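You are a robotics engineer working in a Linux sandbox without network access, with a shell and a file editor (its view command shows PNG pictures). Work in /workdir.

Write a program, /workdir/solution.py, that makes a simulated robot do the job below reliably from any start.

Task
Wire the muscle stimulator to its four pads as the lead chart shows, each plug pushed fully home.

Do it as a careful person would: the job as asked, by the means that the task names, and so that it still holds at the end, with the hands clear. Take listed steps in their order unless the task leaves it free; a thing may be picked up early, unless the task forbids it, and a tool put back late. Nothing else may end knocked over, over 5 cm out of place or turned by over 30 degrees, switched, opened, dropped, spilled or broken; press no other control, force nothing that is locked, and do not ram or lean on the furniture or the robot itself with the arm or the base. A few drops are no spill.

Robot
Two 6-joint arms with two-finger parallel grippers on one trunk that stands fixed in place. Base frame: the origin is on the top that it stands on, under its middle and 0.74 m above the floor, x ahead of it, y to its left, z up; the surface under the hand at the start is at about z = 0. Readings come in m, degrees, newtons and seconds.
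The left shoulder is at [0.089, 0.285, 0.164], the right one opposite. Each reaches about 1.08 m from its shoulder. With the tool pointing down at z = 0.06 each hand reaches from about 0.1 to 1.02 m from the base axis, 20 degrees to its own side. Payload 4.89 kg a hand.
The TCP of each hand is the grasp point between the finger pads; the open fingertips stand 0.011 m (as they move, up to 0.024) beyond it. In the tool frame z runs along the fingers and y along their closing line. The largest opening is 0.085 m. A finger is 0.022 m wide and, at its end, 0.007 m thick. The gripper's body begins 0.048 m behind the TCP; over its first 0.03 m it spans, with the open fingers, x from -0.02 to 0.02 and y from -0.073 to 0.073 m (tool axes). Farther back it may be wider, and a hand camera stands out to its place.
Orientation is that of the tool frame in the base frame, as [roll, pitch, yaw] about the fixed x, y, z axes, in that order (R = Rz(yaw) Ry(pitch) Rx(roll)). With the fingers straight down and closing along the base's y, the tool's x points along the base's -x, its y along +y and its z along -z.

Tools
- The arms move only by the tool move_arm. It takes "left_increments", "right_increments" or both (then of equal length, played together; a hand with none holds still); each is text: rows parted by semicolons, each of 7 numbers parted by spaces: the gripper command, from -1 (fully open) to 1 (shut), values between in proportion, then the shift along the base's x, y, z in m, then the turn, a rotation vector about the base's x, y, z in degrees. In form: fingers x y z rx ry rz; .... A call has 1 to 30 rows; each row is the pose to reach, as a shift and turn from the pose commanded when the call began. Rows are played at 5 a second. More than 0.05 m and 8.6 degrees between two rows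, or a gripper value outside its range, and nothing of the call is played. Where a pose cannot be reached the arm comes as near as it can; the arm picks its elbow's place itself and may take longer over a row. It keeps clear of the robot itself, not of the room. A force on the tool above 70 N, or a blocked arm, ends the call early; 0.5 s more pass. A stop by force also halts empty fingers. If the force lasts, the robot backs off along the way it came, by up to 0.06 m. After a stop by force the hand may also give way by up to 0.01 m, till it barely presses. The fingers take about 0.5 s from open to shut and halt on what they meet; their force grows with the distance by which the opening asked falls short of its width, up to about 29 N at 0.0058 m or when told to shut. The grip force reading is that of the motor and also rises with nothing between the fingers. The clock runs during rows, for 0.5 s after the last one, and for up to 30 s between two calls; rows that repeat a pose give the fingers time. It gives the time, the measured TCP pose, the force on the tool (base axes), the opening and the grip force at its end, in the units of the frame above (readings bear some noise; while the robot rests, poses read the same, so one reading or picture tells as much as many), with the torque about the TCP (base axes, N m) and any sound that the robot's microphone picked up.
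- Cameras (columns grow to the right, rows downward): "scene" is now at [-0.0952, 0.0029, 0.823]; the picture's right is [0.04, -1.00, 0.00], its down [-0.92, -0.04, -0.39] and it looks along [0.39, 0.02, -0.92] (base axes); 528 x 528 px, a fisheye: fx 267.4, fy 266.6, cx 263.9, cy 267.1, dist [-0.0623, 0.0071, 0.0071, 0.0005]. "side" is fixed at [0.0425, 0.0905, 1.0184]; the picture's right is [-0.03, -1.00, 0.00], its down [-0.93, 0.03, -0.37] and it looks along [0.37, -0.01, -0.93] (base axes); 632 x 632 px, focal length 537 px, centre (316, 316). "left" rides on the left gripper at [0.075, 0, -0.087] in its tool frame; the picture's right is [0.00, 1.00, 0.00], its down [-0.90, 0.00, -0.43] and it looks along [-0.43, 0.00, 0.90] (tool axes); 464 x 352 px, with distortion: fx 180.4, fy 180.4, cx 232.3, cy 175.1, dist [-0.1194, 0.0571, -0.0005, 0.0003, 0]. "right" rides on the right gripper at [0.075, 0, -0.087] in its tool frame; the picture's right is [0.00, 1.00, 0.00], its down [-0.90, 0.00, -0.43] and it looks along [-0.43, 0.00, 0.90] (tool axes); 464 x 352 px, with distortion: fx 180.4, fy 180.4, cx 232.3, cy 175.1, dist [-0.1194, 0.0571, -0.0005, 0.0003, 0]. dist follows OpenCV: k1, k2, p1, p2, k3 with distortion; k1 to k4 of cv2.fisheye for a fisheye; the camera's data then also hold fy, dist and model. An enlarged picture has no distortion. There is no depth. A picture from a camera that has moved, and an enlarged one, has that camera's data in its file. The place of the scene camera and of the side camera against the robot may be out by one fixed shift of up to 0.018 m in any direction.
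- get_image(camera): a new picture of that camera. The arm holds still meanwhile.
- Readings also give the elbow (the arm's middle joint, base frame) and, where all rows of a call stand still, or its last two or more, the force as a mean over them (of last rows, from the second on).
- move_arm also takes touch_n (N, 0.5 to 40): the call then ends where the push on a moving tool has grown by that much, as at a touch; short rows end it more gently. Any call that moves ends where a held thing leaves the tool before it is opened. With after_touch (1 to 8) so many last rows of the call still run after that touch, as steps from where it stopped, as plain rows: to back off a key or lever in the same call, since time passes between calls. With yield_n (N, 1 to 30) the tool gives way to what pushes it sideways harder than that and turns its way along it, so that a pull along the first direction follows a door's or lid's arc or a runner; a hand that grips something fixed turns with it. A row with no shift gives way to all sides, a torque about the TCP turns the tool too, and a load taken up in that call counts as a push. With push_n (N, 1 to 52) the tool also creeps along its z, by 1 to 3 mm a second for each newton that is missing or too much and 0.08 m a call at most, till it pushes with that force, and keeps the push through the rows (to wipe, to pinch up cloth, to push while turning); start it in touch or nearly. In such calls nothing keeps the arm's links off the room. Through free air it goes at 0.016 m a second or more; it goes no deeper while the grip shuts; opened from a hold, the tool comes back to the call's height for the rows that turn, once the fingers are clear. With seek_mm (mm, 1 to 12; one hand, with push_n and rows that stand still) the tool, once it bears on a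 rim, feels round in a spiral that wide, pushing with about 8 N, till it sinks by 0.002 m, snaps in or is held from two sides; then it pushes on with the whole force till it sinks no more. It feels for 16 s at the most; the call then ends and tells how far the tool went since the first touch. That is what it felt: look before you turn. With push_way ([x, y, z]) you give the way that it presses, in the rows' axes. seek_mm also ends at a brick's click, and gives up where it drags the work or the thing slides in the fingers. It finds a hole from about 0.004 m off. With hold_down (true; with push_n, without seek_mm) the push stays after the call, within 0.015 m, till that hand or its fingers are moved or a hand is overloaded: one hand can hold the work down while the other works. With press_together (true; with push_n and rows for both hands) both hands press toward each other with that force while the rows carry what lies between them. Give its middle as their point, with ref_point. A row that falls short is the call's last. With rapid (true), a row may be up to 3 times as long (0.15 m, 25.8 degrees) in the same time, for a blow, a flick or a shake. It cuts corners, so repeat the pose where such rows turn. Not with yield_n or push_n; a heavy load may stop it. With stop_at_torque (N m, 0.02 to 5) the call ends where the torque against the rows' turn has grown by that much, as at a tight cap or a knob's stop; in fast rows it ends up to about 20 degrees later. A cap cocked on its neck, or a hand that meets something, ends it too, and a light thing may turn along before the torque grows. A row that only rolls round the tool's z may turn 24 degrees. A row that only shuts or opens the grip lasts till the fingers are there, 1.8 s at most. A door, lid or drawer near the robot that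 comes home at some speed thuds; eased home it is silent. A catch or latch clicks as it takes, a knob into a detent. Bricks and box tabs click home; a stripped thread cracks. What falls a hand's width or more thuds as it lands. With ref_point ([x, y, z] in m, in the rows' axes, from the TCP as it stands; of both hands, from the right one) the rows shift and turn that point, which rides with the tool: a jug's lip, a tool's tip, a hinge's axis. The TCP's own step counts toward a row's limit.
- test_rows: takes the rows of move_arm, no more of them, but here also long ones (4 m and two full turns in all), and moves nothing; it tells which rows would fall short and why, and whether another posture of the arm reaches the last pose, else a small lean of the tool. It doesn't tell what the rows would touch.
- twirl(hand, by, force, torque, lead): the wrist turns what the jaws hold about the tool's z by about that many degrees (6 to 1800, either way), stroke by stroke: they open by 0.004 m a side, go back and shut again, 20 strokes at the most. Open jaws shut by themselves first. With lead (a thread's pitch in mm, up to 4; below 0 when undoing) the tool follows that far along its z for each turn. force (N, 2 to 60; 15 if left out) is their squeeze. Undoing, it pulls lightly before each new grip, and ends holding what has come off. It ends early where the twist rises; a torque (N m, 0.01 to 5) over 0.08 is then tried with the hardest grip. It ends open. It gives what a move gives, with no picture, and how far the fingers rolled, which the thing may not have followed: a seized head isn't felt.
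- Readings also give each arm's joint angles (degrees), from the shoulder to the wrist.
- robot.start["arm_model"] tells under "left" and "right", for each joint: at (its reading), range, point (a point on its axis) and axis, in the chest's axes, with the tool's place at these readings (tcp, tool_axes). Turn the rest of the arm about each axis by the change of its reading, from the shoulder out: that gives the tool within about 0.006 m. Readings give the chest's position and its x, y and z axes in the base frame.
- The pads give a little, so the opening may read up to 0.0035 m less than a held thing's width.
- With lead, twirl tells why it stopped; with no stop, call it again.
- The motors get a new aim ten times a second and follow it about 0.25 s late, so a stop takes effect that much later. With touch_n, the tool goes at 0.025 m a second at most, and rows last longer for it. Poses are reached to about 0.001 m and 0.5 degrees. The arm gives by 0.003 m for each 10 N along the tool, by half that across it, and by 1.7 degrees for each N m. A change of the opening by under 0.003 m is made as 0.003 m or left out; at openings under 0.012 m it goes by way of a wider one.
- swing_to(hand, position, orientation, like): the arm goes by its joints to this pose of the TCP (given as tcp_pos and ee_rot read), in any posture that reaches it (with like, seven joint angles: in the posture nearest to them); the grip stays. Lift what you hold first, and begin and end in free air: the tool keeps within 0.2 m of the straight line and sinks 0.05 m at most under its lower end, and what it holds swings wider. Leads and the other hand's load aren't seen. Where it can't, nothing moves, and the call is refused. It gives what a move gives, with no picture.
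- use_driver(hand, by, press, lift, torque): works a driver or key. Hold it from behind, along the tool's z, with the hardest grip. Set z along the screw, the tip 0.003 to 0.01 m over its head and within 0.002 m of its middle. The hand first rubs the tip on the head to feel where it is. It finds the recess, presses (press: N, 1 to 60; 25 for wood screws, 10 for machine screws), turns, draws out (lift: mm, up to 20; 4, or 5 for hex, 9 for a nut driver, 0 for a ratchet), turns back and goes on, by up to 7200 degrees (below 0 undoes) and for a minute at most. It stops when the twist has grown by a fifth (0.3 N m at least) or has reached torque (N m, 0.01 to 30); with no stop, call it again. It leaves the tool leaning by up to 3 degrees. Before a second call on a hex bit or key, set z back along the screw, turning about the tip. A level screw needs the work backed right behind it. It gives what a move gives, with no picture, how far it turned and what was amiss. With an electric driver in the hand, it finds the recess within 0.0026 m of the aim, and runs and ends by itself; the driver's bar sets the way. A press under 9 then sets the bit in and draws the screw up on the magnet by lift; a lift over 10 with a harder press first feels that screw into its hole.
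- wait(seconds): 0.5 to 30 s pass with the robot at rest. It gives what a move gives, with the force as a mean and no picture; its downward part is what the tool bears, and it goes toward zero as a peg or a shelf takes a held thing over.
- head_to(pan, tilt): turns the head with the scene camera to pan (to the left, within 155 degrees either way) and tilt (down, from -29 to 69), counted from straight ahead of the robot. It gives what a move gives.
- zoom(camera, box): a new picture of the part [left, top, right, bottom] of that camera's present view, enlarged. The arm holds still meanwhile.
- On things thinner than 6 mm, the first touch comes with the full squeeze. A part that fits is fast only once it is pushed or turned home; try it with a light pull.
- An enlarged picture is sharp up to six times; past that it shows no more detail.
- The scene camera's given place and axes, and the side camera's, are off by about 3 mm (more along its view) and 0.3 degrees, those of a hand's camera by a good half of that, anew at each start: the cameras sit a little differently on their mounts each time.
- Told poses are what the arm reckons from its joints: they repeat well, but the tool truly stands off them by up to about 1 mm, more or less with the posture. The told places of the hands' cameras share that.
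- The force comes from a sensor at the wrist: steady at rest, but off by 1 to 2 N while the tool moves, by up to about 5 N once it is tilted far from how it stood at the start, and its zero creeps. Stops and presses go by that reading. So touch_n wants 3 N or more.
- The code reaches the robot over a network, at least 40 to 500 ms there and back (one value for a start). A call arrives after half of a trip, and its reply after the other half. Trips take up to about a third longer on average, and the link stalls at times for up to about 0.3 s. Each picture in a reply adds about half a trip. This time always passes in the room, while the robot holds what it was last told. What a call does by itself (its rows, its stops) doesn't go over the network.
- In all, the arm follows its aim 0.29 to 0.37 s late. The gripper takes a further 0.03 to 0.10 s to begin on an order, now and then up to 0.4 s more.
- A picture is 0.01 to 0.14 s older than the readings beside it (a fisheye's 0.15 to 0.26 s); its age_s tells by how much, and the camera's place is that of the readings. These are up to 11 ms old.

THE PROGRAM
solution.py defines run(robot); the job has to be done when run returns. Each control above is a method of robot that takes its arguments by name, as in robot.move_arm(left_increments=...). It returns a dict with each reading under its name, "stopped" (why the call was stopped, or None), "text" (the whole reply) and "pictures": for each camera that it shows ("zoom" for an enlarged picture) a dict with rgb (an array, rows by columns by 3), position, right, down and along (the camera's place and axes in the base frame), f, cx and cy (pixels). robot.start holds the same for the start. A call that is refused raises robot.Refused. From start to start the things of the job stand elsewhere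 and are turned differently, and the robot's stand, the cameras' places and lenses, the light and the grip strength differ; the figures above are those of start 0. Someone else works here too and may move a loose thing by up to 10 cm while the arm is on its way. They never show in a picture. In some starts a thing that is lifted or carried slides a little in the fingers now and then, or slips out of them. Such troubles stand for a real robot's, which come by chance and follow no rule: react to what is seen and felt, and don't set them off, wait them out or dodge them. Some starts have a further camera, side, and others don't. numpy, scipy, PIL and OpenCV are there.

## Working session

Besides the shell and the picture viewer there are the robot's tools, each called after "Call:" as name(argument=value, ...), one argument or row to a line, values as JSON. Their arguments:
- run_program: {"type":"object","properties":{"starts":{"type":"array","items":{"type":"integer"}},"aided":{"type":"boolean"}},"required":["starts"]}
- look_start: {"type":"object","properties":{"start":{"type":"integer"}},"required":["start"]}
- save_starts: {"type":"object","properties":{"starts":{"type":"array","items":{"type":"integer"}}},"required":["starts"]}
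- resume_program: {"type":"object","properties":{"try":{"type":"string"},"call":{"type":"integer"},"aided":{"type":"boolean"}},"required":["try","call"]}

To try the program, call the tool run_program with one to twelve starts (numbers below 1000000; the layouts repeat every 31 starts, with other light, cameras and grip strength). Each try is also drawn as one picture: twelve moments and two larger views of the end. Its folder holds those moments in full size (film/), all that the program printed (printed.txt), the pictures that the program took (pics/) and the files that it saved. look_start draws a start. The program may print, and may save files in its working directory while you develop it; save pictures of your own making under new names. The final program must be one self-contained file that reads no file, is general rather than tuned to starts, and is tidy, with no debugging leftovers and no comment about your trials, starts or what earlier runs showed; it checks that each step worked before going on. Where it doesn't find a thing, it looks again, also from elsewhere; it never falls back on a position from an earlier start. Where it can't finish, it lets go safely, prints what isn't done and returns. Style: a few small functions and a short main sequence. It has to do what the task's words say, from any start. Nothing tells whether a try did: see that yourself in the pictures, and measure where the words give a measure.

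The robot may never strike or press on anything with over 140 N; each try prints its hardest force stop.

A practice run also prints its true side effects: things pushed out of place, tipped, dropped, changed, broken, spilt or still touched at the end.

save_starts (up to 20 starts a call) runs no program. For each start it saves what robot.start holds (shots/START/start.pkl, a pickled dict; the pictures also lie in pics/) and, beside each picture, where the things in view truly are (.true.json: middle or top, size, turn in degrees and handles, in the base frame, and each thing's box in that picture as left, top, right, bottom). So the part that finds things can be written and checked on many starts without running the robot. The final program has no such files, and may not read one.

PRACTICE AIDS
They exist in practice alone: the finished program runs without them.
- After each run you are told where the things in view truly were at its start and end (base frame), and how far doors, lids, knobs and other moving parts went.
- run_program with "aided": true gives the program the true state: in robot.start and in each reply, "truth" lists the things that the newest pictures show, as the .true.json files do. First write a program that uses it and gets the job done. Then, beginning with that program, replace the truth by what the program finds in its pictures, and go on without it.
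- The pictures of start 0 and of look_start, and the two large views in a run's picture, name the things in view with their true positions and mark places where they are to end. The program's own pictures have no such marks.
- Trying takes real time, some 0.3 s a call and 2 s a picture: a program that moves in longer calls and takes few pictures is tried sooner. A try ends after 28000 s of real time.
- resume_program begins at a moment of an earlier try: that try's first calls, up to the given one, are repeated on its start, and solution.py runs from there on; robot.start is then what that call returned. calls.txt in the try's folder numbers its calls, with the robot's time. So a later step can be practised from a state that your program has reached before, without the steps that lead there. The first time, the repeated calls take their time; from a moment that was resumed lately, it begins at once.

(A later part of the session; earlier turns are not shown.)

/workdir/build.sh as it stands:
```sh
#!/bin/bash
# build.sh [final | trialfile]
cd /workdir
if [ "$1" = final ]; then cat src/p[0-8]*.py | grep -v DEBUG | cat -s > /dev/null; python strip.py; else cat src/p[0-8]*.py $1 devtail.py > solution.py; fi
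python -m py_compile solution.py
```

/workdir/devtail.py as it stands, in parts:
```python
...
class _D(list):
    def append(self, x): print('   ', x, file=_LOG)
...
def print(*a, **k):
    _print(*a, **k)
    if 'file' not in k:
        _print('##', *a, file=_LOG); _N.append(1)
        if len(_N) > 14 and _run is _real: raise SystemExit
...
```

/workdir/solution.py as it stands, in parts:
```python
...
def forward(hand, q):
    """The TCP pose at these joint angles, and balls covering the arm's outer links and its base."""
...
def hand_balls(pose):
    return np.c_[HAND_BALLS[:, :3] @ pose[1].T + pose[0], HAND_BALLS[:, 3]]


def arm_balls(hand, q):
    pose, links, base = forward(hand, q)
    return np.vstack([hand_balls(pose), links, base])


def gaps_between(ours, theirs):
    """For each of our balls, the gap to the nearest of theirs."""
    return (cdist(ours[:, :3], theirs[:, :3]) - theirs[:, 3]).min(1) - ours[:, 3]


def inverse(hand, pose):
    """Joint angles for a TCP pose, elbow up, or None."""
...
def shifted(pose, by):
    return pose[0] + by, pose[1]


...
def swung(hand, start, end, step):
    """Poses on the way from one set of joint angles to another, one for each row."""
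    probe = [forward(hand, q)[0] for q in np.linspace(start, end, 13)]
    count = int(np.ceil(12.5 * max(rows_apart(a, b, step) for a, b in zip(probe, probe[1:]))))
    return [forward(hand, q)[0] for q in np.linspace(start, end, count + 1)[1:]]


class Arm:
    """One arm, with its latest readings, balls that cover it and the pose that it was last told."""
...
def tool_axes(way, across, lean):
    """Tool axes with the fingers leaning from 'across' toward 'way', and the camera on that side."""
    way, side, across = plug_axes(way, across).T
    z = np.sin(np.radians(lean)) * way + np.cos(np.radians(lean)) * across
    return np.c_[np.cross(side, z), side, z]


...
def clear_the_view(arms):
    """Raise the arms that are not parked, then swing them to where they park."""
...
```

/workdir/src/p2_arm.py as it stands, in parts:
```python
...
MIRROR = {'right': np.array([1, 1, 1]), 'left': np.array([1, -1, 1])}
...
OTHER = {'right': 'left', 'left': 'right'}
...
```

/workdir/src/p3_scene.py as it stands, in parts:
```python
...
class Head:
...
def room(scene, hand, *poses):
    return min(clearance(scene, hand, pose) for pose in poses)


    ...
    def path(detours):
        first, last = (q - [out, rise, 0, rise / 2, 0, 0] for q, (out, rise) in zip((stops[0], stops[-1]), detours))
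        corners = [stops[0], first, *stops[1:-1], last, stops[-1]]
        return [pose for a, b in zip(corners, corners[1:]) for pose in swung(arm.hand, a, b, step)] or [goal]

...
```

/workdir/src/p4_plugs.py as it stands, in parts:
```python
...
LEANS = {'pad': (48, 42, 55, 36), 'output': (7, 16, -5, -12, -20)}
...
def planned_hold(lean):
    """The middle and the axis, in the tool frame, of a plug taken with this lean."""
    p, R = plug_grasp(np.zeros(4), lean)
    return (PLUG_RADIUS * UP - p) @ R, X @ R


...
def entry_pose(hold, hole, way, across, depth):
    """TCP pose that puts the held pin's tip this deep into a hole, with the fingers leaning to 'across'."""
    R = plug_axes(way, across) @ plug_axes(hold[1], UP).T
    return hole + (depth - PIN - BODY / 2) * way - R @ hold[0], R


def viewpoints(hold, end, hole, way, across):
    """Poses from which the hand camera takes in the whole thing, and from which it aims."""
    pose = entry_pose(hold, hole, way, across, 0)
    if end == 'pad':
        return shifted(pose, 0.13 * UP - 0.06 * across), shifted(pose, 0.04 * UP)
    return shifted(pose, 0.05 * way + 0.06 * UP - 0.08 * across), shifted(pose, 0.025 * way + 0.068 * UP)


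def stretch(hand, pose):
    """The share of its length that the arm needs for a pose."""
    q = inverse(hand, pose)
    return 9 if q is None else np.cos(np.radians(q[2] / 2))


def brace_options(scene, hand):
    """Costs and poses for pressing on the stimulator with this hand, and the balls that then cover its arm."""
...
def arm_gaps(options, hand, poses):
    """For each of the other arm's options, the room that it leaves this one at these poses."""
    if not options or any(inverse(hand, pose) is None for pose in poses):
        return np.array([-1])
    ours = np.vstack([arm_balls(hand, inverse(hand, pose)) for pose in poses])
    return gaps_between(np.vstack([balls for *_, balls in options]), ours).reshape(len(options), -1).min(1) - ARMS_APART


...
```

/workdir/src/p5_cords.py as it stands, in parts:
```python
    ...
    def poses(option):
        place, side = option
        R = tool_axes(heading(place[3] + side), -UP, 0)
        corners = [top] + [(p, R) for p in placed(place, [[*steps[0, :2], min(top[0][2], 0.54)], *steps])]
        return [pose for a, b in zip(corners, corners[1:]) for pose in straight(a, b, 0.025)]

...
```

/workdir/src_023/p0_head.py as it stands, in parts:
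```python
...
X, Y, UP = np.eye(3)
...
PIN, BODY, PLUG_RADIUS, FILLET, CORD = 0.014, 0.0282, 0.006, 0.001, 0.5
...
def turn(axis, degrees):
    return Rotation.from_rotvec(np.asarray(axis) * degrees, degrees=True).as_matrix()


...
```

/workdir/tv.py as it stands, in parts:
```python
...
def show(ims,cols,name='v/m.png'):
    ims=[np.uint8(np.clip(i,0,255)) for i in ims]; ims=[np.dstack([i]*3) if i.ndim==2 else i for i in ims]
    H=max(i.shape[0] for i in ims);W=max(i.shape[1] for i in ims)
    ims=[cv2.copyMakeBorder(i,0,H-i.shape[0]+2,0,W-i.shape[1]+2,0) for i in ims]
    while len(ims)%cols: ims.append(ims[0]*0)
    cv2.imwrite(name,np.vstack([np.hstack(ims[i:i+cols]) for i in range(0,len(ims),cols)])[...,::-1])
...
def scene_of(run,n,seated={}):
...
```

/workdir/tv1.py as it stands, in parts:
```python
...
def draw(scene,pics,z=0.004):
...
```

```bash
cd /workdir && cat /tmp/s6.txt | cut -c1-150
```

```text
 ('work', 'green', ['pad', 'output'], 'slide_back', ([ 0.292, 0.49 , 0. , -3. ]), ((0.03300000000000003),))
 ('landing', (([ 0.32, 0.08, 0. , -15. ]), -90), (0.22113389990648505))
 ('work', 'green', ['pad', 'output'], 'move_lead', ([0.408 , 0.6685, 0. , 0. ]), '')
## green lead: the left arm did not get there: stopped in row 7 (left hand): the held thing left the tool; the commanded pose is now the measured one
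 ('work', 'red', ['pad', 'output'], 'plug_in', ([ 0.1065, 0.1285, 0. , 150. ]), ('left', 48))
 ('pushed', 10.4, ([-3.5526, 0.0332, 0.3103]))
 ('pushed', 15.5, ([ 1.512 , -0.1697, -0.1356]))
 r 0.8, -1.0, 0.8)
 ('work', 'red', ['output'], 'plug_in', ([ 0.072 , 0.1015, 0. , 210. ]), ('left', 7))
## red lead: the left arm has no clear way there
 r 0.8, -1.0, 0.8)
 ('work', 'red', ['output'], 'plug_in', ([ 0.0735, 0.0985, 0. , 210. ]), ('left', 7))
## red lead: there is no room to hold the stimulator
 r 0.8, -1.0, 0.8) r 0.58, 6.8, 0.22)
 ('work', 'red', ['output'], 'push_again', ([0.2762, 0.5594, 0.036 ]), '')
## red lead: there is no room to hold the stimulator
 r 0.8, -1.0, 0.8) r 0.63, 6.8, 0.22)
 ('landing', (([0.18, 0.04, 0. , 0. ]), -90), 0.25)
 ('work', 'blue', ['pad', 'output'], 'move_lead', ([ 0.408 , -0.0395, 0. , 140. ]), '')
 r 0.81, -1.2, 0.81) r 0.61, 6.8, 0.22)
 ('work', 'blue', ['pad', 'output'], 'plug_in', ([ 0.1815, 0.0655, 0. , 180. ]), ('left', 48))
 ('pushed', 9.7, ([-4.3046, 0.3251, -1.3086]))
 ('pushed', 14.5, ([ 0.5001, 0.2523, -1.426 ]))
 r 0.8, -1.0, 0.8) b 0.76, -0.2, 0.76) r 0.62, 7.0, 0.21)
 ('landing', (([0.12, 0.08, 0. , 0. ]), 180), (0.09400569868358404))
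 ('work', 'blue', ['output'], 'move_lead', ([ 0.279 , 0.0595, 0. , 60. ]), '')
 r 0.81, -1.0, 0.81) b 0.76, -0.2, 0.76) r 0.62, 6.8, 0.23)
 ('work', 'blue', ['output'], 'plug_in', ([ 0.15 , 0.1045, 0. , 160. ]), ('left', 7))
## blue lead: there is no room to put its plug in
 r 0.82, -1.0, 0.82) b 0.76, -0.5, 0.76) r 0.6, 7.0, 0.24)
 ('work', 'blue', ['output'], 'plug_in', ([ 0.1485, 0.103 , 0. , 160. ]), ('left', 7))
## blue lead: there is no room to put its plug in
 r 0.8, -1.2, 0.8) b 0.77, -0.2, 0.77) r 0.62, 6.8, 0.22)
 ('landing', (([0.12, 0.08, 0. , 0. ]), 0), (0.08600796015449545))
 ('work', 'blue', ['output'], 'move_lead', ([ 0.231 , 0.1105, 0. , 40. ]), '')
 r 0.8, -1.0, 0.8) b 0.74, -0.7, 0.74) r 0.61, 6.8, 0.22)
 ('work', 'blue', ['output'], 'plug_in', ([ 0.141 , 0.0415, 0. , 220. ]), ('left', 7))
## blue lead: there is no room to hold the stimulator
 r 0.81, -1.2, 0.81) b 0.74, -0.2, 0.74) r 0.63, 6.8, 0.2) b 0.43, 8.5, 0.19)
 ('landing', (([ 0.38, 0.06, 0. , -30. ]), 180), (0.12428394908434486))
 ('work', 'green', ['pad', 'output'], 'move_lead', ([ 0.2865, -0.0425, 0. , 60. ]), '')
 r 0.8, -1.2, 0.8) b 0.74, -0.5, 0.74) r 0.62, 6.8, 0.2) b 0.41, 8.5, 0.18)
 ('landing', (([ 0.38, 0.06, 0. , -30. ]), 0), (0.08473550728127648))
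 ('work', 'green', ['pad', 'output'], 'move_lead', ([ 0.483, 0.028, 0. , 40. ]), '')
 r 0.83, -1.2, 0.83) b 0.74, -0.5, 0.74) r 0.62, 6.5, 0.2) b 0.42, 8.5, 0.18)
 ('work', 'green', ['pad', 'output'], 'plug_in', ([ 0.4845, 0.022 , 0. , 110. ]), ('left', 36))
## green lead: something lies in the way of the fingers
 r 0.8, -1.2, 0.8) b 0.74, -0.2, 0.74) r 0.62, 6.8, 0.19) b 0.42, 8.3, 0.18)
 ('work', 'green', ['pad', 'output'], 'plug_in', ([ 0.4845, 0.0205, 0. , 110. ]), ('left', 36))
## green lead: something lies in the way of the fingers
 r 0.82, -1.2, 0.82) b 0.75, -0.2, 0.75) r 0.63, 6.8, 0.21) b 0.42, 8.5, 0.18)
 ('landing', (([ 0.18, 0.06, 0. , -15. ]), -90), (0.23631141416816487))
 ('work', 'yellow', ['pad', 'output'], 'move_lead', ([ 0.549 , 0.8305, 0. , 20. ]), '')
## yellow lead: the left arm did not get there: stopped in row 5 (left hand): the held thing left the tool; the commanded pose is now the measured one
 r 0.81, -1.2, 0.81) b 0.76, 0.0, 0.76) r 0.6, 6.8, 0.21) b 0.41, 8.3, 0.17)
 ('landing', (([ 0.18, 0.06, 0. , -15. ]), -90), (0.1839028982671716))
 ('work', 'yellow', ['pad', 'output'], 'move_lead', ([ 0.096 , -0.2135, 0. , 0. ]), '')
 r 0.79, -1.0, 0.79) b 0.75, -0.2, 0.75) r 0.62, 6.8, 0.22) b 0.42, 8.5, 0.17)
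 ('work', 'yellow', ['pad', 'output'], 'plug_in', ([ 0.2805, 0.0925, 0. , 160. ]), ('left', 48))
 ('pushed', 11.3, ([-2.7046, -0.1656, 0.1486]))
 ('pushed', 12.6, ([-1.401 , 0.0623, 0.3167]))
 ('pushed', 15.9, ([1.8765, 0.2141, 0.3179]))
 r 0.8, -1.2, 0.8) b 0.8, -0.2, 0.8) y 0.69, -0.5, 0.69) r 0.62, 6.8, 0.21) b 0.41, 8.5, 0.17)
 ('landing', (([ 0.22, 0.02, 0. , 30. ]), 45), (0.0919432398412484))
 ('work', 'yellow', ['output'], 'move_lead', ([ 0.2865, 0.103 , 0. , 80. ]), '')
 r 0.82, -1.0, 0.82) b 0.75, 0.0, 0.75) y 0.72, -0.2, 0.72) r 0.61, 7.0, 0.21) b 0.39, 8.5, 0.17)
 ('work', 'yellow', ['output'], 'plug_in', ([ 0.2595, 0.016 , 0. , 200. ]), ('left', -12))
## yellow lead: there is no room to put its plug in
 r 0.8, -1.0, 0.8) b 0.72, 0.0, 0.72) y 0.77, -0.2, 0.77) r 0.61, 6.8, 0.21) b 0.41, 8.5, 0.17)
 ('work', 'yellow', ['output'], 'plug_in', ([ 0.2625, 0.013 , 0. , 200. ]), ('left', -12))
## yellow lead: there is no room to put its plug in
 r 0.81, -1.0, 0.81) b 0.72, 0.0, 0.72) y 0.73, -0.2, 0.73) r 0.62, 6.8, 0.2) b 0.41, 8.5, 0.17)
 ('work', 'blue', ['output'], 'push_again', ([0.2716, 0.5156, 0.036 ]), '')
## blue lead: there is no room to hold the stimulator
 r 0.81, -1.0, 0.81) b 0.74, -0.2, 0.74) y 0.72, 0.0, 0.72) r 0.62, 7.0, 0.21) b 0.41, 8.8, 0.18)
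 ('work', 'blue', ['output'], 'push_again', ([0.2716, 0.5156, 0.036 ]), '')
## blue lead: there is no room to hold the stimulator
 r 0.81, -1.0, 0.81) b 0.72, 0.0, 0.72) y 0.72, 0.0, 0.72) r 0.62, 6.8, 0.2) b 0.4, 8.8, 0.16)
 ('work', 'blue', ['output'], 'push_again', ([0.2716, 0.5156, 0.036 ]), '')
## blue lead: there is no room to hold the stimulator
```

```bash
cd /workdir && grep -n -E "look_over<survey" runs/028_start6/log.txt | awk '{print $2}' | awk 'NR%3==1' | tr '\n' ' '; echo; grep -n -E "look_over<survey" runs/028_start14/log.txt | awk '{print $2}' | awk 'NR%3==1' | tr '\n' ' '
cat > /tmp/a.py <<'E'
import sys; sys.path.insert(0,'/workdir')
from tv1 import *
def table(sc):
    print(sc.poses['output'],sc.poses['pad'],sc.wall)
    for hand in MIRROR:
        B=brace_options(sc,OTHER[hand]); print(hand,'braces of other',len(B))
        for l in sc.leads:
            hole,way=sc.hole(l,'output'); line=f'  {l.output+1} '
            for lean in LEANS['output']:
                hold=planned_hold(lean); best=None
                for a in range(-55,56,5):
                    ac=turn(way,a)@-UP; poses=[entry_pose(hold,hole,way,ac,d) for d in (-0.012,PIN)]; views=viewpoints(hold,'output',hole,way,ac)
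                    g=(room(sc,hand,*poses),room(sc,hand,*views),min((0.985-stretch(hand,p))/3 for p in (*poses,*views)),arm_gaps(B,hand,poses).max())
                    if best is None or min(g)>min(best[1]): best=(a,g)
                line+=f'| {lean:3d}: {best[0]:3d} '+','.join(f'{max(x,-.099)*1e3:3.0f}' for x in best[1])
            print(line)
if __name__=='__main__':
  ims=[]
  for run,n in (('028_start6',int(sys.argv[1])),('028_start14',int(sys.argv[2]))):
    sc,pics=scene_of(run,n); table(sc); ims.append(draw(sc,pics))
  show(ims,1)
E
```

```text
z006 z011 z014 z018 z027 z034 z044 z051 z057 z068 z074 z082 z090 z096 z107 z113 z119 z125 z131 z137 z143 z154 z160 z168 z176 z183 z190 
z006 z011 z014 z019 z028 z033 z038 z048 z059 z067 z075 z081 z087 z094 z105 z116 z127 z134 z145 z151 z157 z163 z169 z175 z181 z187 z193 z199 z212 z219 z226 z233 z240 z247 z252 z259 
```

```bash
cd /workdir && python /tmp/a.py 18 59
```

```text
[ 0.3  0.5  0.  -6. ] [0.2 0.3 0.  3. ] 0.9235000000000013
right braces of other 152
  1 |   7:  55 -44,-25, 34,-26|  16:  55 -66,-45, 32,-40|  -5:  35 -25, -9, 15,-26| -12:  55 -12,-10, 32, -5| -20:  30 -26, 15,  3,-14
  2 |   7:  55 -38,-17, 53,-32|  16:  45 -60,-38, 44,-38|  -5:  15 -30,-13, -0,-22| -12:  55 -11, -2, 50,-11| -20:  20  -3, 15,  5, -2
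  3 |   7:  55 -30, -6, 71,-30|  16:  40 -50,-26, 58,-37|  -5:  55  -3, 12, 70,-23| -12:  55  -7, 14, 68, -9| -20:  15  -0, 17, 12,  1
  4 |   7:  55 -21,  4, 89,-21|  16:  55 -42,-14, 87,-33|  -5:  55   6, 12, 88, -1| -12:  55   5, 14, 86,  1| -20:  40   8, 20, 70, 13
left braces of other 23
  1 |   7: -55  10, 13,145, 20|  16: -25   9, 22,186, 18|  -5: -45   8, 14,146, 10| -12: -50   7, 15,136,  6| -20: -25   5, 23,158,  4
  2 |   7: -55  10, 13,160,  7|  16: -45   9, 14,177, 17|  -5: -50  -2, 13,155, -3| -12:   0   3, 27,197,  2| -20:   0   3, 30,190,  9
  3 |   7: -55   5, -4,175,  6|  16: -55 -14,-20,183, 17|  -5: -35  -3, 16,180, -4| -12:  -5   1, 26,196,  4| -20:  -5   1, 28,189,  5
  4 |   7: -55 -35,-35,189,  5|  16: -55 -55,-61,198, 19|  -5:  55  -6, 12,207,  8| -12:  50   2, 15,200, -4| -20: -30  -9, 22,179, -5
[0.3 0.4 0.  6. ] [0.3 0.2 0.  0. ] 0.8800000000000012
right braces of other 108
  1 |   7:  55  -2,  8, 58,-16|  16:  55 -23, -5, 60,-24|  -5:  40 -15, 10, 40, -6| -12:  25  -4, 20, 14,-11| -20:  25  -7, 23,  8,-14
  2 |   7:  55   6,  4, 75,  0|  16:  50 -13,  7, 74,-19|  -5:  25   0, 17, 35,  1| -12:  20  -0, 17, 20,  4| -20:  15  -0, 22,  3, 12
  3 |   7:  50   9, 12, 89,  8|  16:  55   4, 14, 94,-10|  -5:  20   2, 12, 41, 11| -12:  10   0,  4, 12,  5| -20:  10   0, -2,  6, 21
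  4 |   7:  50  10, 13,106, 20|  16:  55   1, 14,112, 14|  -5:  20   5,  8, 56, 31| -12:  20   3,  3, 50, 41| -20:  20   3, -2, 43, 31
left braces of other 11
  1 |   7: -55   8, 13,175, 27|  16: -55 -15, -4,184, 43|  -5: -45   8, 14,170, 10| -12: -50   7, 15,159,  7| -20: -55   5, 18,150,  5
  2 |   7:  55 -21,  4,215,-11|  16: -55 -54,-36,198, 43|  -5: -50  -2, 11,178,  8| -12:   0   3, 27,194, 20| -20:   0   3, 30,185, 17
  3 |   7:  50   3, 12,202, -5|  16:  55  -4, 10,213, 30|  -5:   0  -7, 21,202,-16| -12: -15  -0, 23,191,  4| -20: -15  -0, 22,183,  1
  4 |   7:  35   5, 17,199, -9|  16:  45   4, 16,204, 14|  -5: -20 -23,  8,201,-24| -12: -30 -17, 14,192,-12| -20: -35 -13,  9,184, -7
```

View /workdir/v/m.png

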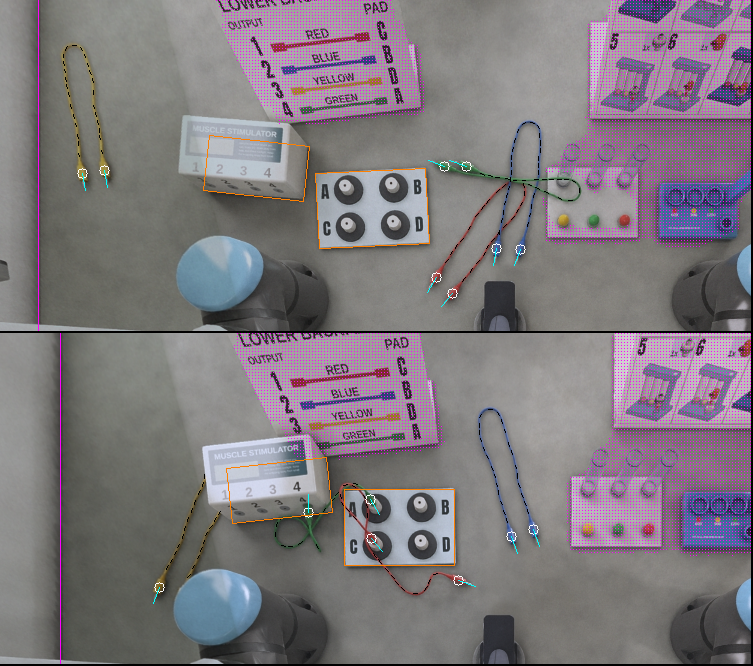

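```bash
cd /workdir && grep -l test_rows *.py runs/*/solution.py 2>/dev/null | head; cat t7.py; cat > t10.py <<'E'
def rows_text(start, poses, g=0.7):
    return '; '.join(' '.join(f'{n:.5f}' for n in [g, *(p - start[0]), *Rotation.from_matrix(R @ start[1].T).as_rotvec(degrees=True)]) for p, R in poses)

def trial(robot):
    arms = {hand: Arm(robot, hand) for hand in MIRROR}
    clear_the_view(arms)
    for hand in MIRROR:
        a = arms[hand]
        goal = (np.array([0.40, 0.42 if hand == 'left' else 0.40, 0.06]), tool_axes(X, turn(X, 0 if hand == 'left' else 45) @ -UP, 0))
        way = swung(hand, a.q, inverse(hand, shifted(goal, 0.15 * UP)), 0.2)
        way = way[2::3] + [way[-1]]
        poses = way + [goal] + [shifted(goal, -d * X) for d in np.arange(0.08, 0.25, 0.01)]
        t0 = time.time()
        out = robot.test_rows(**{f'{hand}_increments': rows_text(a.told, poses)})
        print(hand, len(way), len(poses), time.time() - t0, out.keys(), out['text'])
        for k, p in enumerate(poses[len(way):]):
            q = inverse(hand, p)
            if q is not None:
                (_, links, base), tool = forward(hand, q), hand_balls(p)
                print(k + len(way) + 1, p[0], q.round(), gaps_between(np.vstack([tool, links[:6]]), base).min(), gaps_between(tool, links[8:]).min(), gaps_between(arm_balls(hand, q), arms[OTHER[hand]].balls).min())
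E
./build.sh t10.py
```

```text
t5.py
runs/003_start0/solution.py
runs/007_start0/solution.py
runs/017_start0/solution.py


def trial(robot):
    arms, head, leads = {hand: Arm(robot, hand) for hand in MIRROR}, Head(robot), []
    head.aim(0)
    for _ in range(7):
        clear_the_view(arms)
        leads = leads or read_wiring(head)
        scene = survey(head, arms, leads)
        print([(l.colour, l.letter, l.pad, l.gaps) for l in leads], scene.poses)
        if any(len(l.seated) == 2 for l in leads) or sum(len(l.setbacks) for l in leads) > 2:
            return
        take_step(scene) if head.calibrated else calibrate(head, scene)
```

Call:
run_program(
  starts=[6],
  aided=true,
)

```text
start 6: the program crashed; ended at 17 s after 7 calls; force stops 0; side effects: none; picture: runs/029_start6/film.png
truly, at the start (base frame, m): red lead middle [0.207, 0.025, 0.002]; red plug middle [0.103, 0.129, 0.006], turned -122.0 degrees; red plug middle [0.072, 0.095, 0.006], turned -129.0 degrees; blue lead middle [0.305, -0.044, 0.003]; blue plug middle [0.16, 0.007, 0.006], turned -99.0 degrees; blue plug middle [0.159, -0.041, 0.006], turned -107.0 degrees; yellow lead middle [0.459, 0.841, 0.002]; yellow plug middle [0.309, 0.837, 0.006], turned -80.0 degrees; yellow plug middle [0.318, 0.792, 0.006], turned -80.0 degrees; green lead middle [0.326, 0.636, 0.002]; green plug middle [0.187, 0.659, 0.006], turned -106.0 degrees; green plug middle [0.175, 0.616, 0.006], turned -106.0 degrees; lead chart middle [0.491, 0.314, 0.089], turned -83.0 degrees; clear tube middle [0.295, -0.125, 0.064], turned 180.0 degrees; clear tube middle [0.295, -0.185, 0.064], turned 180.0 degrees; pad board middle [0.243, 0.255, 0.014], turned -87.0 degrees
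truly, at the end (base frame, m): red lead middle [0.207, 0.025, 0.002]; red plug middle [0.103, 0.129, 0.006], turned -122.0 degrees; red plug middle [0.072, 0.095, 0.006], turned -129.0 degrees; blue lead middle [0.305, -0.044, 0.003]; blue plug middle [0.16, 0.007, 0.006], turned -99.0 degrees; blue plug middle [0.159, -0.041, 0.006], turned -107.0 degrees; yellow lead middle [0.459, 0.841, 0.002]; yellow plug middle [0.309, 0.837, 0.006], turned -80.0 degrees; yellow plug middle [0.318, 0.792, 0.006], turned -80.0 degrees; green lead middle [0.326, 0.636, 0.002]; green plug middle [0.187, 0.659, 0.006], turned -106.0 degrees; green plug middle [0.175, 0.616, 0.006], turned -106.0 degrees
212 0.1501013800412909
12 [0.29 0.4  0.06] [  59.   49.   86.  175.   69. -113.] 0.48817701563803767 0.1596403589851366 0.14108346627573778
13 [0.28 0.4  0.06] [  60.   49.   86.  176.   69. -112.] 0.485076757958047 0.1590456750851755 0.13214113720665158
14 [0.27 0.4  0.06] [  61.   49.   87.  177.   70. -112.] 0.4821055803270115 0.158457469135206 0.12328290265941652
15 [0.26 0.4  0.06] [  61.   48.   88.  177.   70. -111.] 0.4792651213057884 0.15787610440287078 0.11363770118194373
16 [0.25 0.4  0.06] [  62.   48.   88.  178.   71. -110.] 0.47655697257855073 0.1573019503909883 0.10387582904257384
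17 [0.24 0.4  0.06] [  63.   48.   89.  178.   71. -110.] 0.47398267487832696 0.15673538228092868 0.09412842203554343
18 [0.23 0.4  0.06] [  64.   48.   89.  179.   72. -109.] 0.47154371391988487 0.1561767803379088 0.08413624633391721
19 [0.22 0.4  0.06] [  65.   48.   90.  179.   72. -109.] 0.46924151636155415 0.15562652927730006 0.07414508542470098
20 [0.21 0.4  0.06] [  65.   47.   90.  180.   73. -108.] 0.467077445818553 0.15508501759146523 0.06415515030892342
21 [0.2  0.4  0.06] [  66.   47.   90.  180.   73. -107.] 0.4650527989511935 0.1545526368370708 0.05416671480135573
22 [0.19 0.4  0.06] [  67.   47.   91.  180.   74. -107.] 0.463168801651936 0.15402978088326866 0.04418014076569698
23 [0.18 0.4  0.06] [  68.   47.   91.  181.   75. -106.] 0.461426605355636 0.15351684512161493 0.03419591656704874
24 [0.17 0.4  0.06] [  69.   47.   91.  181.   75. -105.] 0.4598272834974439 0.1530142256390711 0.02421471758148332
25 [0.16 0.4  0.06] [  69.   47.   92.  181.   76. -105.] 0.4583718281426869 0.15252231835593957 0.014237505063474366
Traceback (most recent call last):
  File "solution.py", line 1732, in run
    with suppress(SystemExit): _run(_Spy(robot))
                               ~~~~^^^^^^^^^^^^^
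  File "solution.py", line 1688, in trial
    out = robot.test_rows(**{f'{hand}_increments': rows_text(a.told, poses)})
  File "solution.py", line 1708, in call
    out = getattr(s.r, name)(**kw); s.calls += 1
Refused: the rows must be a list of 1 to 30 entries
```

```bash
cd /workdir && cat runs/029_start6/printed.txt | cut -c1-1500 | head -40; cat t5.py; grep -n -i -A6 "row" runs/007_start0/printed.txt | head -40 | cut -c1-400
```

```text
right 7 25 0.5219676494598389 dict_keys(['stopped', 'text', 'right hand would fall short', 'truth', 'pictures']) right hand would fall short: row 24, 25 (row 24: the arm would meet the robot's body; short by 0.005 m and 0.0 degrees; no clear posture reaches the last pose from here)
8 [0.4  0.4  0.06] [  52.   53.   77.  168.   64. -119.] 0.5302955107893114 0.16651317536713214 0.24316021791901568
9 [0.32 0.4  0.06] [  57.   50.   84.  174.   67. -115.] 0.49823526525751755 0.16145974990967707 0.1683350343670845
10 [0.31 0.4  0.06] [  58.   50.   84.  174.   68. -114.] 0.49475800685388277 0.16084774182437542 0.15918742075412032
11 [0.3  0.4  0.06] [  59.   49.   85.  175.   68. -113.] 0.49140467199079924 0.16024116432247212 0.1501013800412909
12 [0.29 0.4  0.06] [  59.   49.   86.  175.   69. -113.] 0.48817701563803767 0.1596403589851366 0.14108346627573778
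13 [0.28 0.4  0.06] [  60.   49.   86.  176.   69. -112.] 0.485076757958047 0.1590456750851755 0.13214113720665158
14 [0.27 0.4  0.06] [  61.   49.   87.  177.   70. -112.] 0.4821055803270115 0.158457469135206 0.12328290265941652
15 [0.26 0.4  0.06] [  61.   48.   88.  177.   70. -111.] 0.4792651213057884 0.15787610440287078 0.11363770118194373
16 [0.25 0.4  0.06] [  62.   48.   88.  178.   71. -110.] 0.47655697257855073 0.1573019503909883 0.10387582904257384
17 [0.24 0.4  0.06] [  63.   48.   89.  178.   71. -110.] 0.47398267487832696 0.15673538228092868 0.09412842203554343
18 [0.23 0.4  0.06] [  64.   48.   89.  179.   72. -109.] 0.47154371391988487 0.1561767803379088 0.08413624633391721
19 [0.22 0.4  0.06] [  65.   48.   90.  179.   72. -109.] 0.46924151636155415 0.15562652927730006 0.07414508542470098
20 [0.21 0.4  0.06] [  65.   47.   90.  180.   73. -108.] 0.467077445818553 0.15508501759146523 0.06415515030892342
21 [0.2  0.4  0.06] [  66.   47.   90.  180.   73. -107.] 0.4650527989511935 0.1545526368370708 0.05416671480135573
22 [0.19 0.4  0.06] [  67.   47.   91.  180.   74. -107.] 0.463168801651936 0.15402978088326866 0.04418014076569698
23 [0.18 0.4  0.06] [  68.   47.   91.  181.   75. -106.] 0.461426605355636 0.15351684512161493 0.03419591656704874
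24 [0.17 0.4  0.06] [  69.   47.   91.  181.   75. -105.] 0.4598272834974439 0.1530142256390711 0.02421471758148332
25 [0.16 0.4  0.06] [  69.   47.   92.  181.   76. -105.] 0.4583718281426869 0.15252231835593957 0.014237505063474366
Traceback (most recent call last):
  File "solution.py", line 1732, in run
    with suppress(SystemExit): _run(_Spy(robot))
                               ~~~~^^^^^^^^^^^^^
  File "solution.py", line 1688, in trial
    out = robot.test_rows(**{f'{hand}_increments': rows_text(a.told, poses)})
  File "solution.py", line 1708, in call
    out = getattr(s.r, name)(**kw); s.calls += 1
Refused: the rows must be a list of 1 to 30 entries
def trial(robot):
    arms = {hand: Arm(robot, hand) for hand in MIRROR}
    for arm in arms.values():
        arm.opening = 0.012
        arm.follow(swung(arm.hand, arm.q, PARK, 0.045))
    arm = arms['right']
    arm.follow(swung('right', arm.q, inverse('right', (np.array([0.36, 0.25, 0.25]), tool_axes(X, turn(X, 30) @ -UP, 5))), 0.045))
    out = open('res.txt', 'w')
    for sx, sy in ((0.25, 0.3), (0.25, 0.42), (0.27, 0.5), (0.25, 0.56), (0.30, 0.56)):
        for lean in (0, 12):
            for roll in (0, 15, 30, 45, 55):
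                hold = (np.array([0.005, 0, 0.018]), np.array([np.cos(np.radians(lean)), 0, np.sin(np.radians(lean))]))
                p, R = pose = entry_pose(hold, np.array([sx, sy, 0.036]), X, turn(X, roll) @ -UP, -0.008)
                q = inverse('right', pose)
                if q is None: continue
                _, links, base = forward('right', q); balls = np.vstack([hand_balls(pose), links]); F = FIXED_BALLS['right']
                G = cdist(balls[:, :3], F[:, :3]) - balls[:, 3:] - F[:, 3]
                row = [0.7, *(p - arm.told[0]), *Rotation.from_matrix(R @ arm.told[1].T).as_rotvec(degrees=True)]
                r = robot.test_rows(right_increments=' '.join(f'{v:.4f}' for v in row))
                print(sx, sy, lean, roll, q.round()[:3], 'post', round(G[:, -17:].min() * 1e3), 'arm', round(G[:, :-17].min() * 1e3), r['text'][:230].replace('\n', ' '), file=out)
    out.close()
26:left 70.4 [0.399, 0.4054, 0.284] [178.6, -38.3, -138.1] F [-1.5, 0.8, 0.8] T [-0.03, -0.22, 0.17] w 0.0118 0.0 q [-27.0, -3.5, 0.0, 101.3, 60.2, 82.2, 11.8] stopped in row 3 (left hand): the arm was blocked (forearm on something outside); the commanded pose is now the measured one
27:left 74.1 [0.3982, 0.414, 0.2947] [179.5, -39.3, -139.3] F [-1.7, 0.5, 0.6] T [0.0, -0.25, 0.16] w 0.0118 0.1 q [-28.2, -3.0, 0.0, 99.4, 57.7, 82.6, 9.7] stopped in row 1 (left hand): the arm was blocked; the commanded pose is now the measured one
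28-left 76.2 [0.3965, 0.3995, 0.2947] [179.2, -38.9, -136.4] F [-1.3, 0.4, 0.1] T [-0.01, -0.15, 0.13] w 0.0118 0.1 q [-27.4, -4.3, 0.0, 100.7, 58.4, 80.7, 12.7] stopped (left hand): the arm was blocked (forearm on something outside); the commanded pose is now the measured one
29:left 77.6 [0.3967, 0.4001, 0.2835] [179.2, -39.1, -128.7] F [-0.5, 0.1, 0.3] T [0.03, -0.08, 0.07] w 0.0118 0.0 q [-30.1, -5.7, 0.0, 103.8, 60.7, 77.6, 16.7] stopped in row 3 (left hand): the arm was blocked (forearm on something outside); the commanded pose is now the measured one
30:left 81.4 [0.3969, 0.3985, 0.2834] [179.1, -39.0, -126.9] F [-2.1, 0.0, 0.5] T [0.03, -0.25, 0.16] w 0.0118 0.0 q [-30.4, -6.2, 0.0, 104.2, 60.9, 76.8, 17.9] stopped in row 2 (left hand): the arm was blocked (forearm on something outside); the commanded pose is now the measured one
31-no True 0 0 0 [-23.211    6.4847 105.1115 -68.4038 -90.     -23.211 ]
32-no True 0 0 -15 [-19.4393  16.3858  98.1016 280.3071 -94.9414 -18.8243]
33-left 85.6 [0.3998, 0.4197, 0.3] [-154.9, 0.0, -0.2] F [1.1, 0.2, 1.9] T [-0.14, 0.12, 0.05] w 0.0118 0.1 q [-5.3, -22.3, 0.0, 118.5, 98.8, 114.9, 173.9] None
34-left 87.4 [0.3998, 0.4199, 0.1995] [-154.9, 0.2, 0.2] F [0.2, 0.3, 2.1] T [-0.16, 0.01, 0.02] w 0.0118 0.0 q [-5.4, -17.9, 0.0, 131.0, 115.3, 115.0, 174.2] None
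35-left 91.5 [0.3996, 0.4202, 0.3004] [-155.3, -0.3, 0.1] F [0.2, 0.2, 0.9] T [-0.07, 0.02, 0.0] w 0.0118 0.0 q [-5.7, -22.5, 0.0, 118.6, 98.9, 114.5, 173.9] None
36-no True 0 -25 0 [-38.915   11.0962 107.8694 282.6392 -70.8022 -41.6944]
--
41:left 100.1 [0.4967, 0.3177, 0.4318] [89.0, -9.9, 48.1] F [-0.7, -0.2, -2.3] T [-0.37, -0.19, 0.08] w 0.0118 0.0 q [-43.6, -6.3, 0.0, 137.2, 233.7, 4.5, -87.1] stopped in row 2 (left hand): the arm was blocked (forearm on something outside); the commanded pose is now the measured one
42:left 103.7 [0.4955, 0.3161, 0.4316] [88.9, -10.0, 48.0] F [0.8, 0.2, -2.5] T [-0.38, -0.21, -0.08] w 0.0118 0.0 q [-43.5, -6.3, 0.0, 137.1, 234.6, 4.4, -86.2] stopped in row 2 (left hand): the arm was blocked (forearm on something outside); the commanded pose is now the measured one
43-no True -70 0 40 [ -51.6067    9.8184  117.5001  283.5805  -56.8084 -128.775 ]
```

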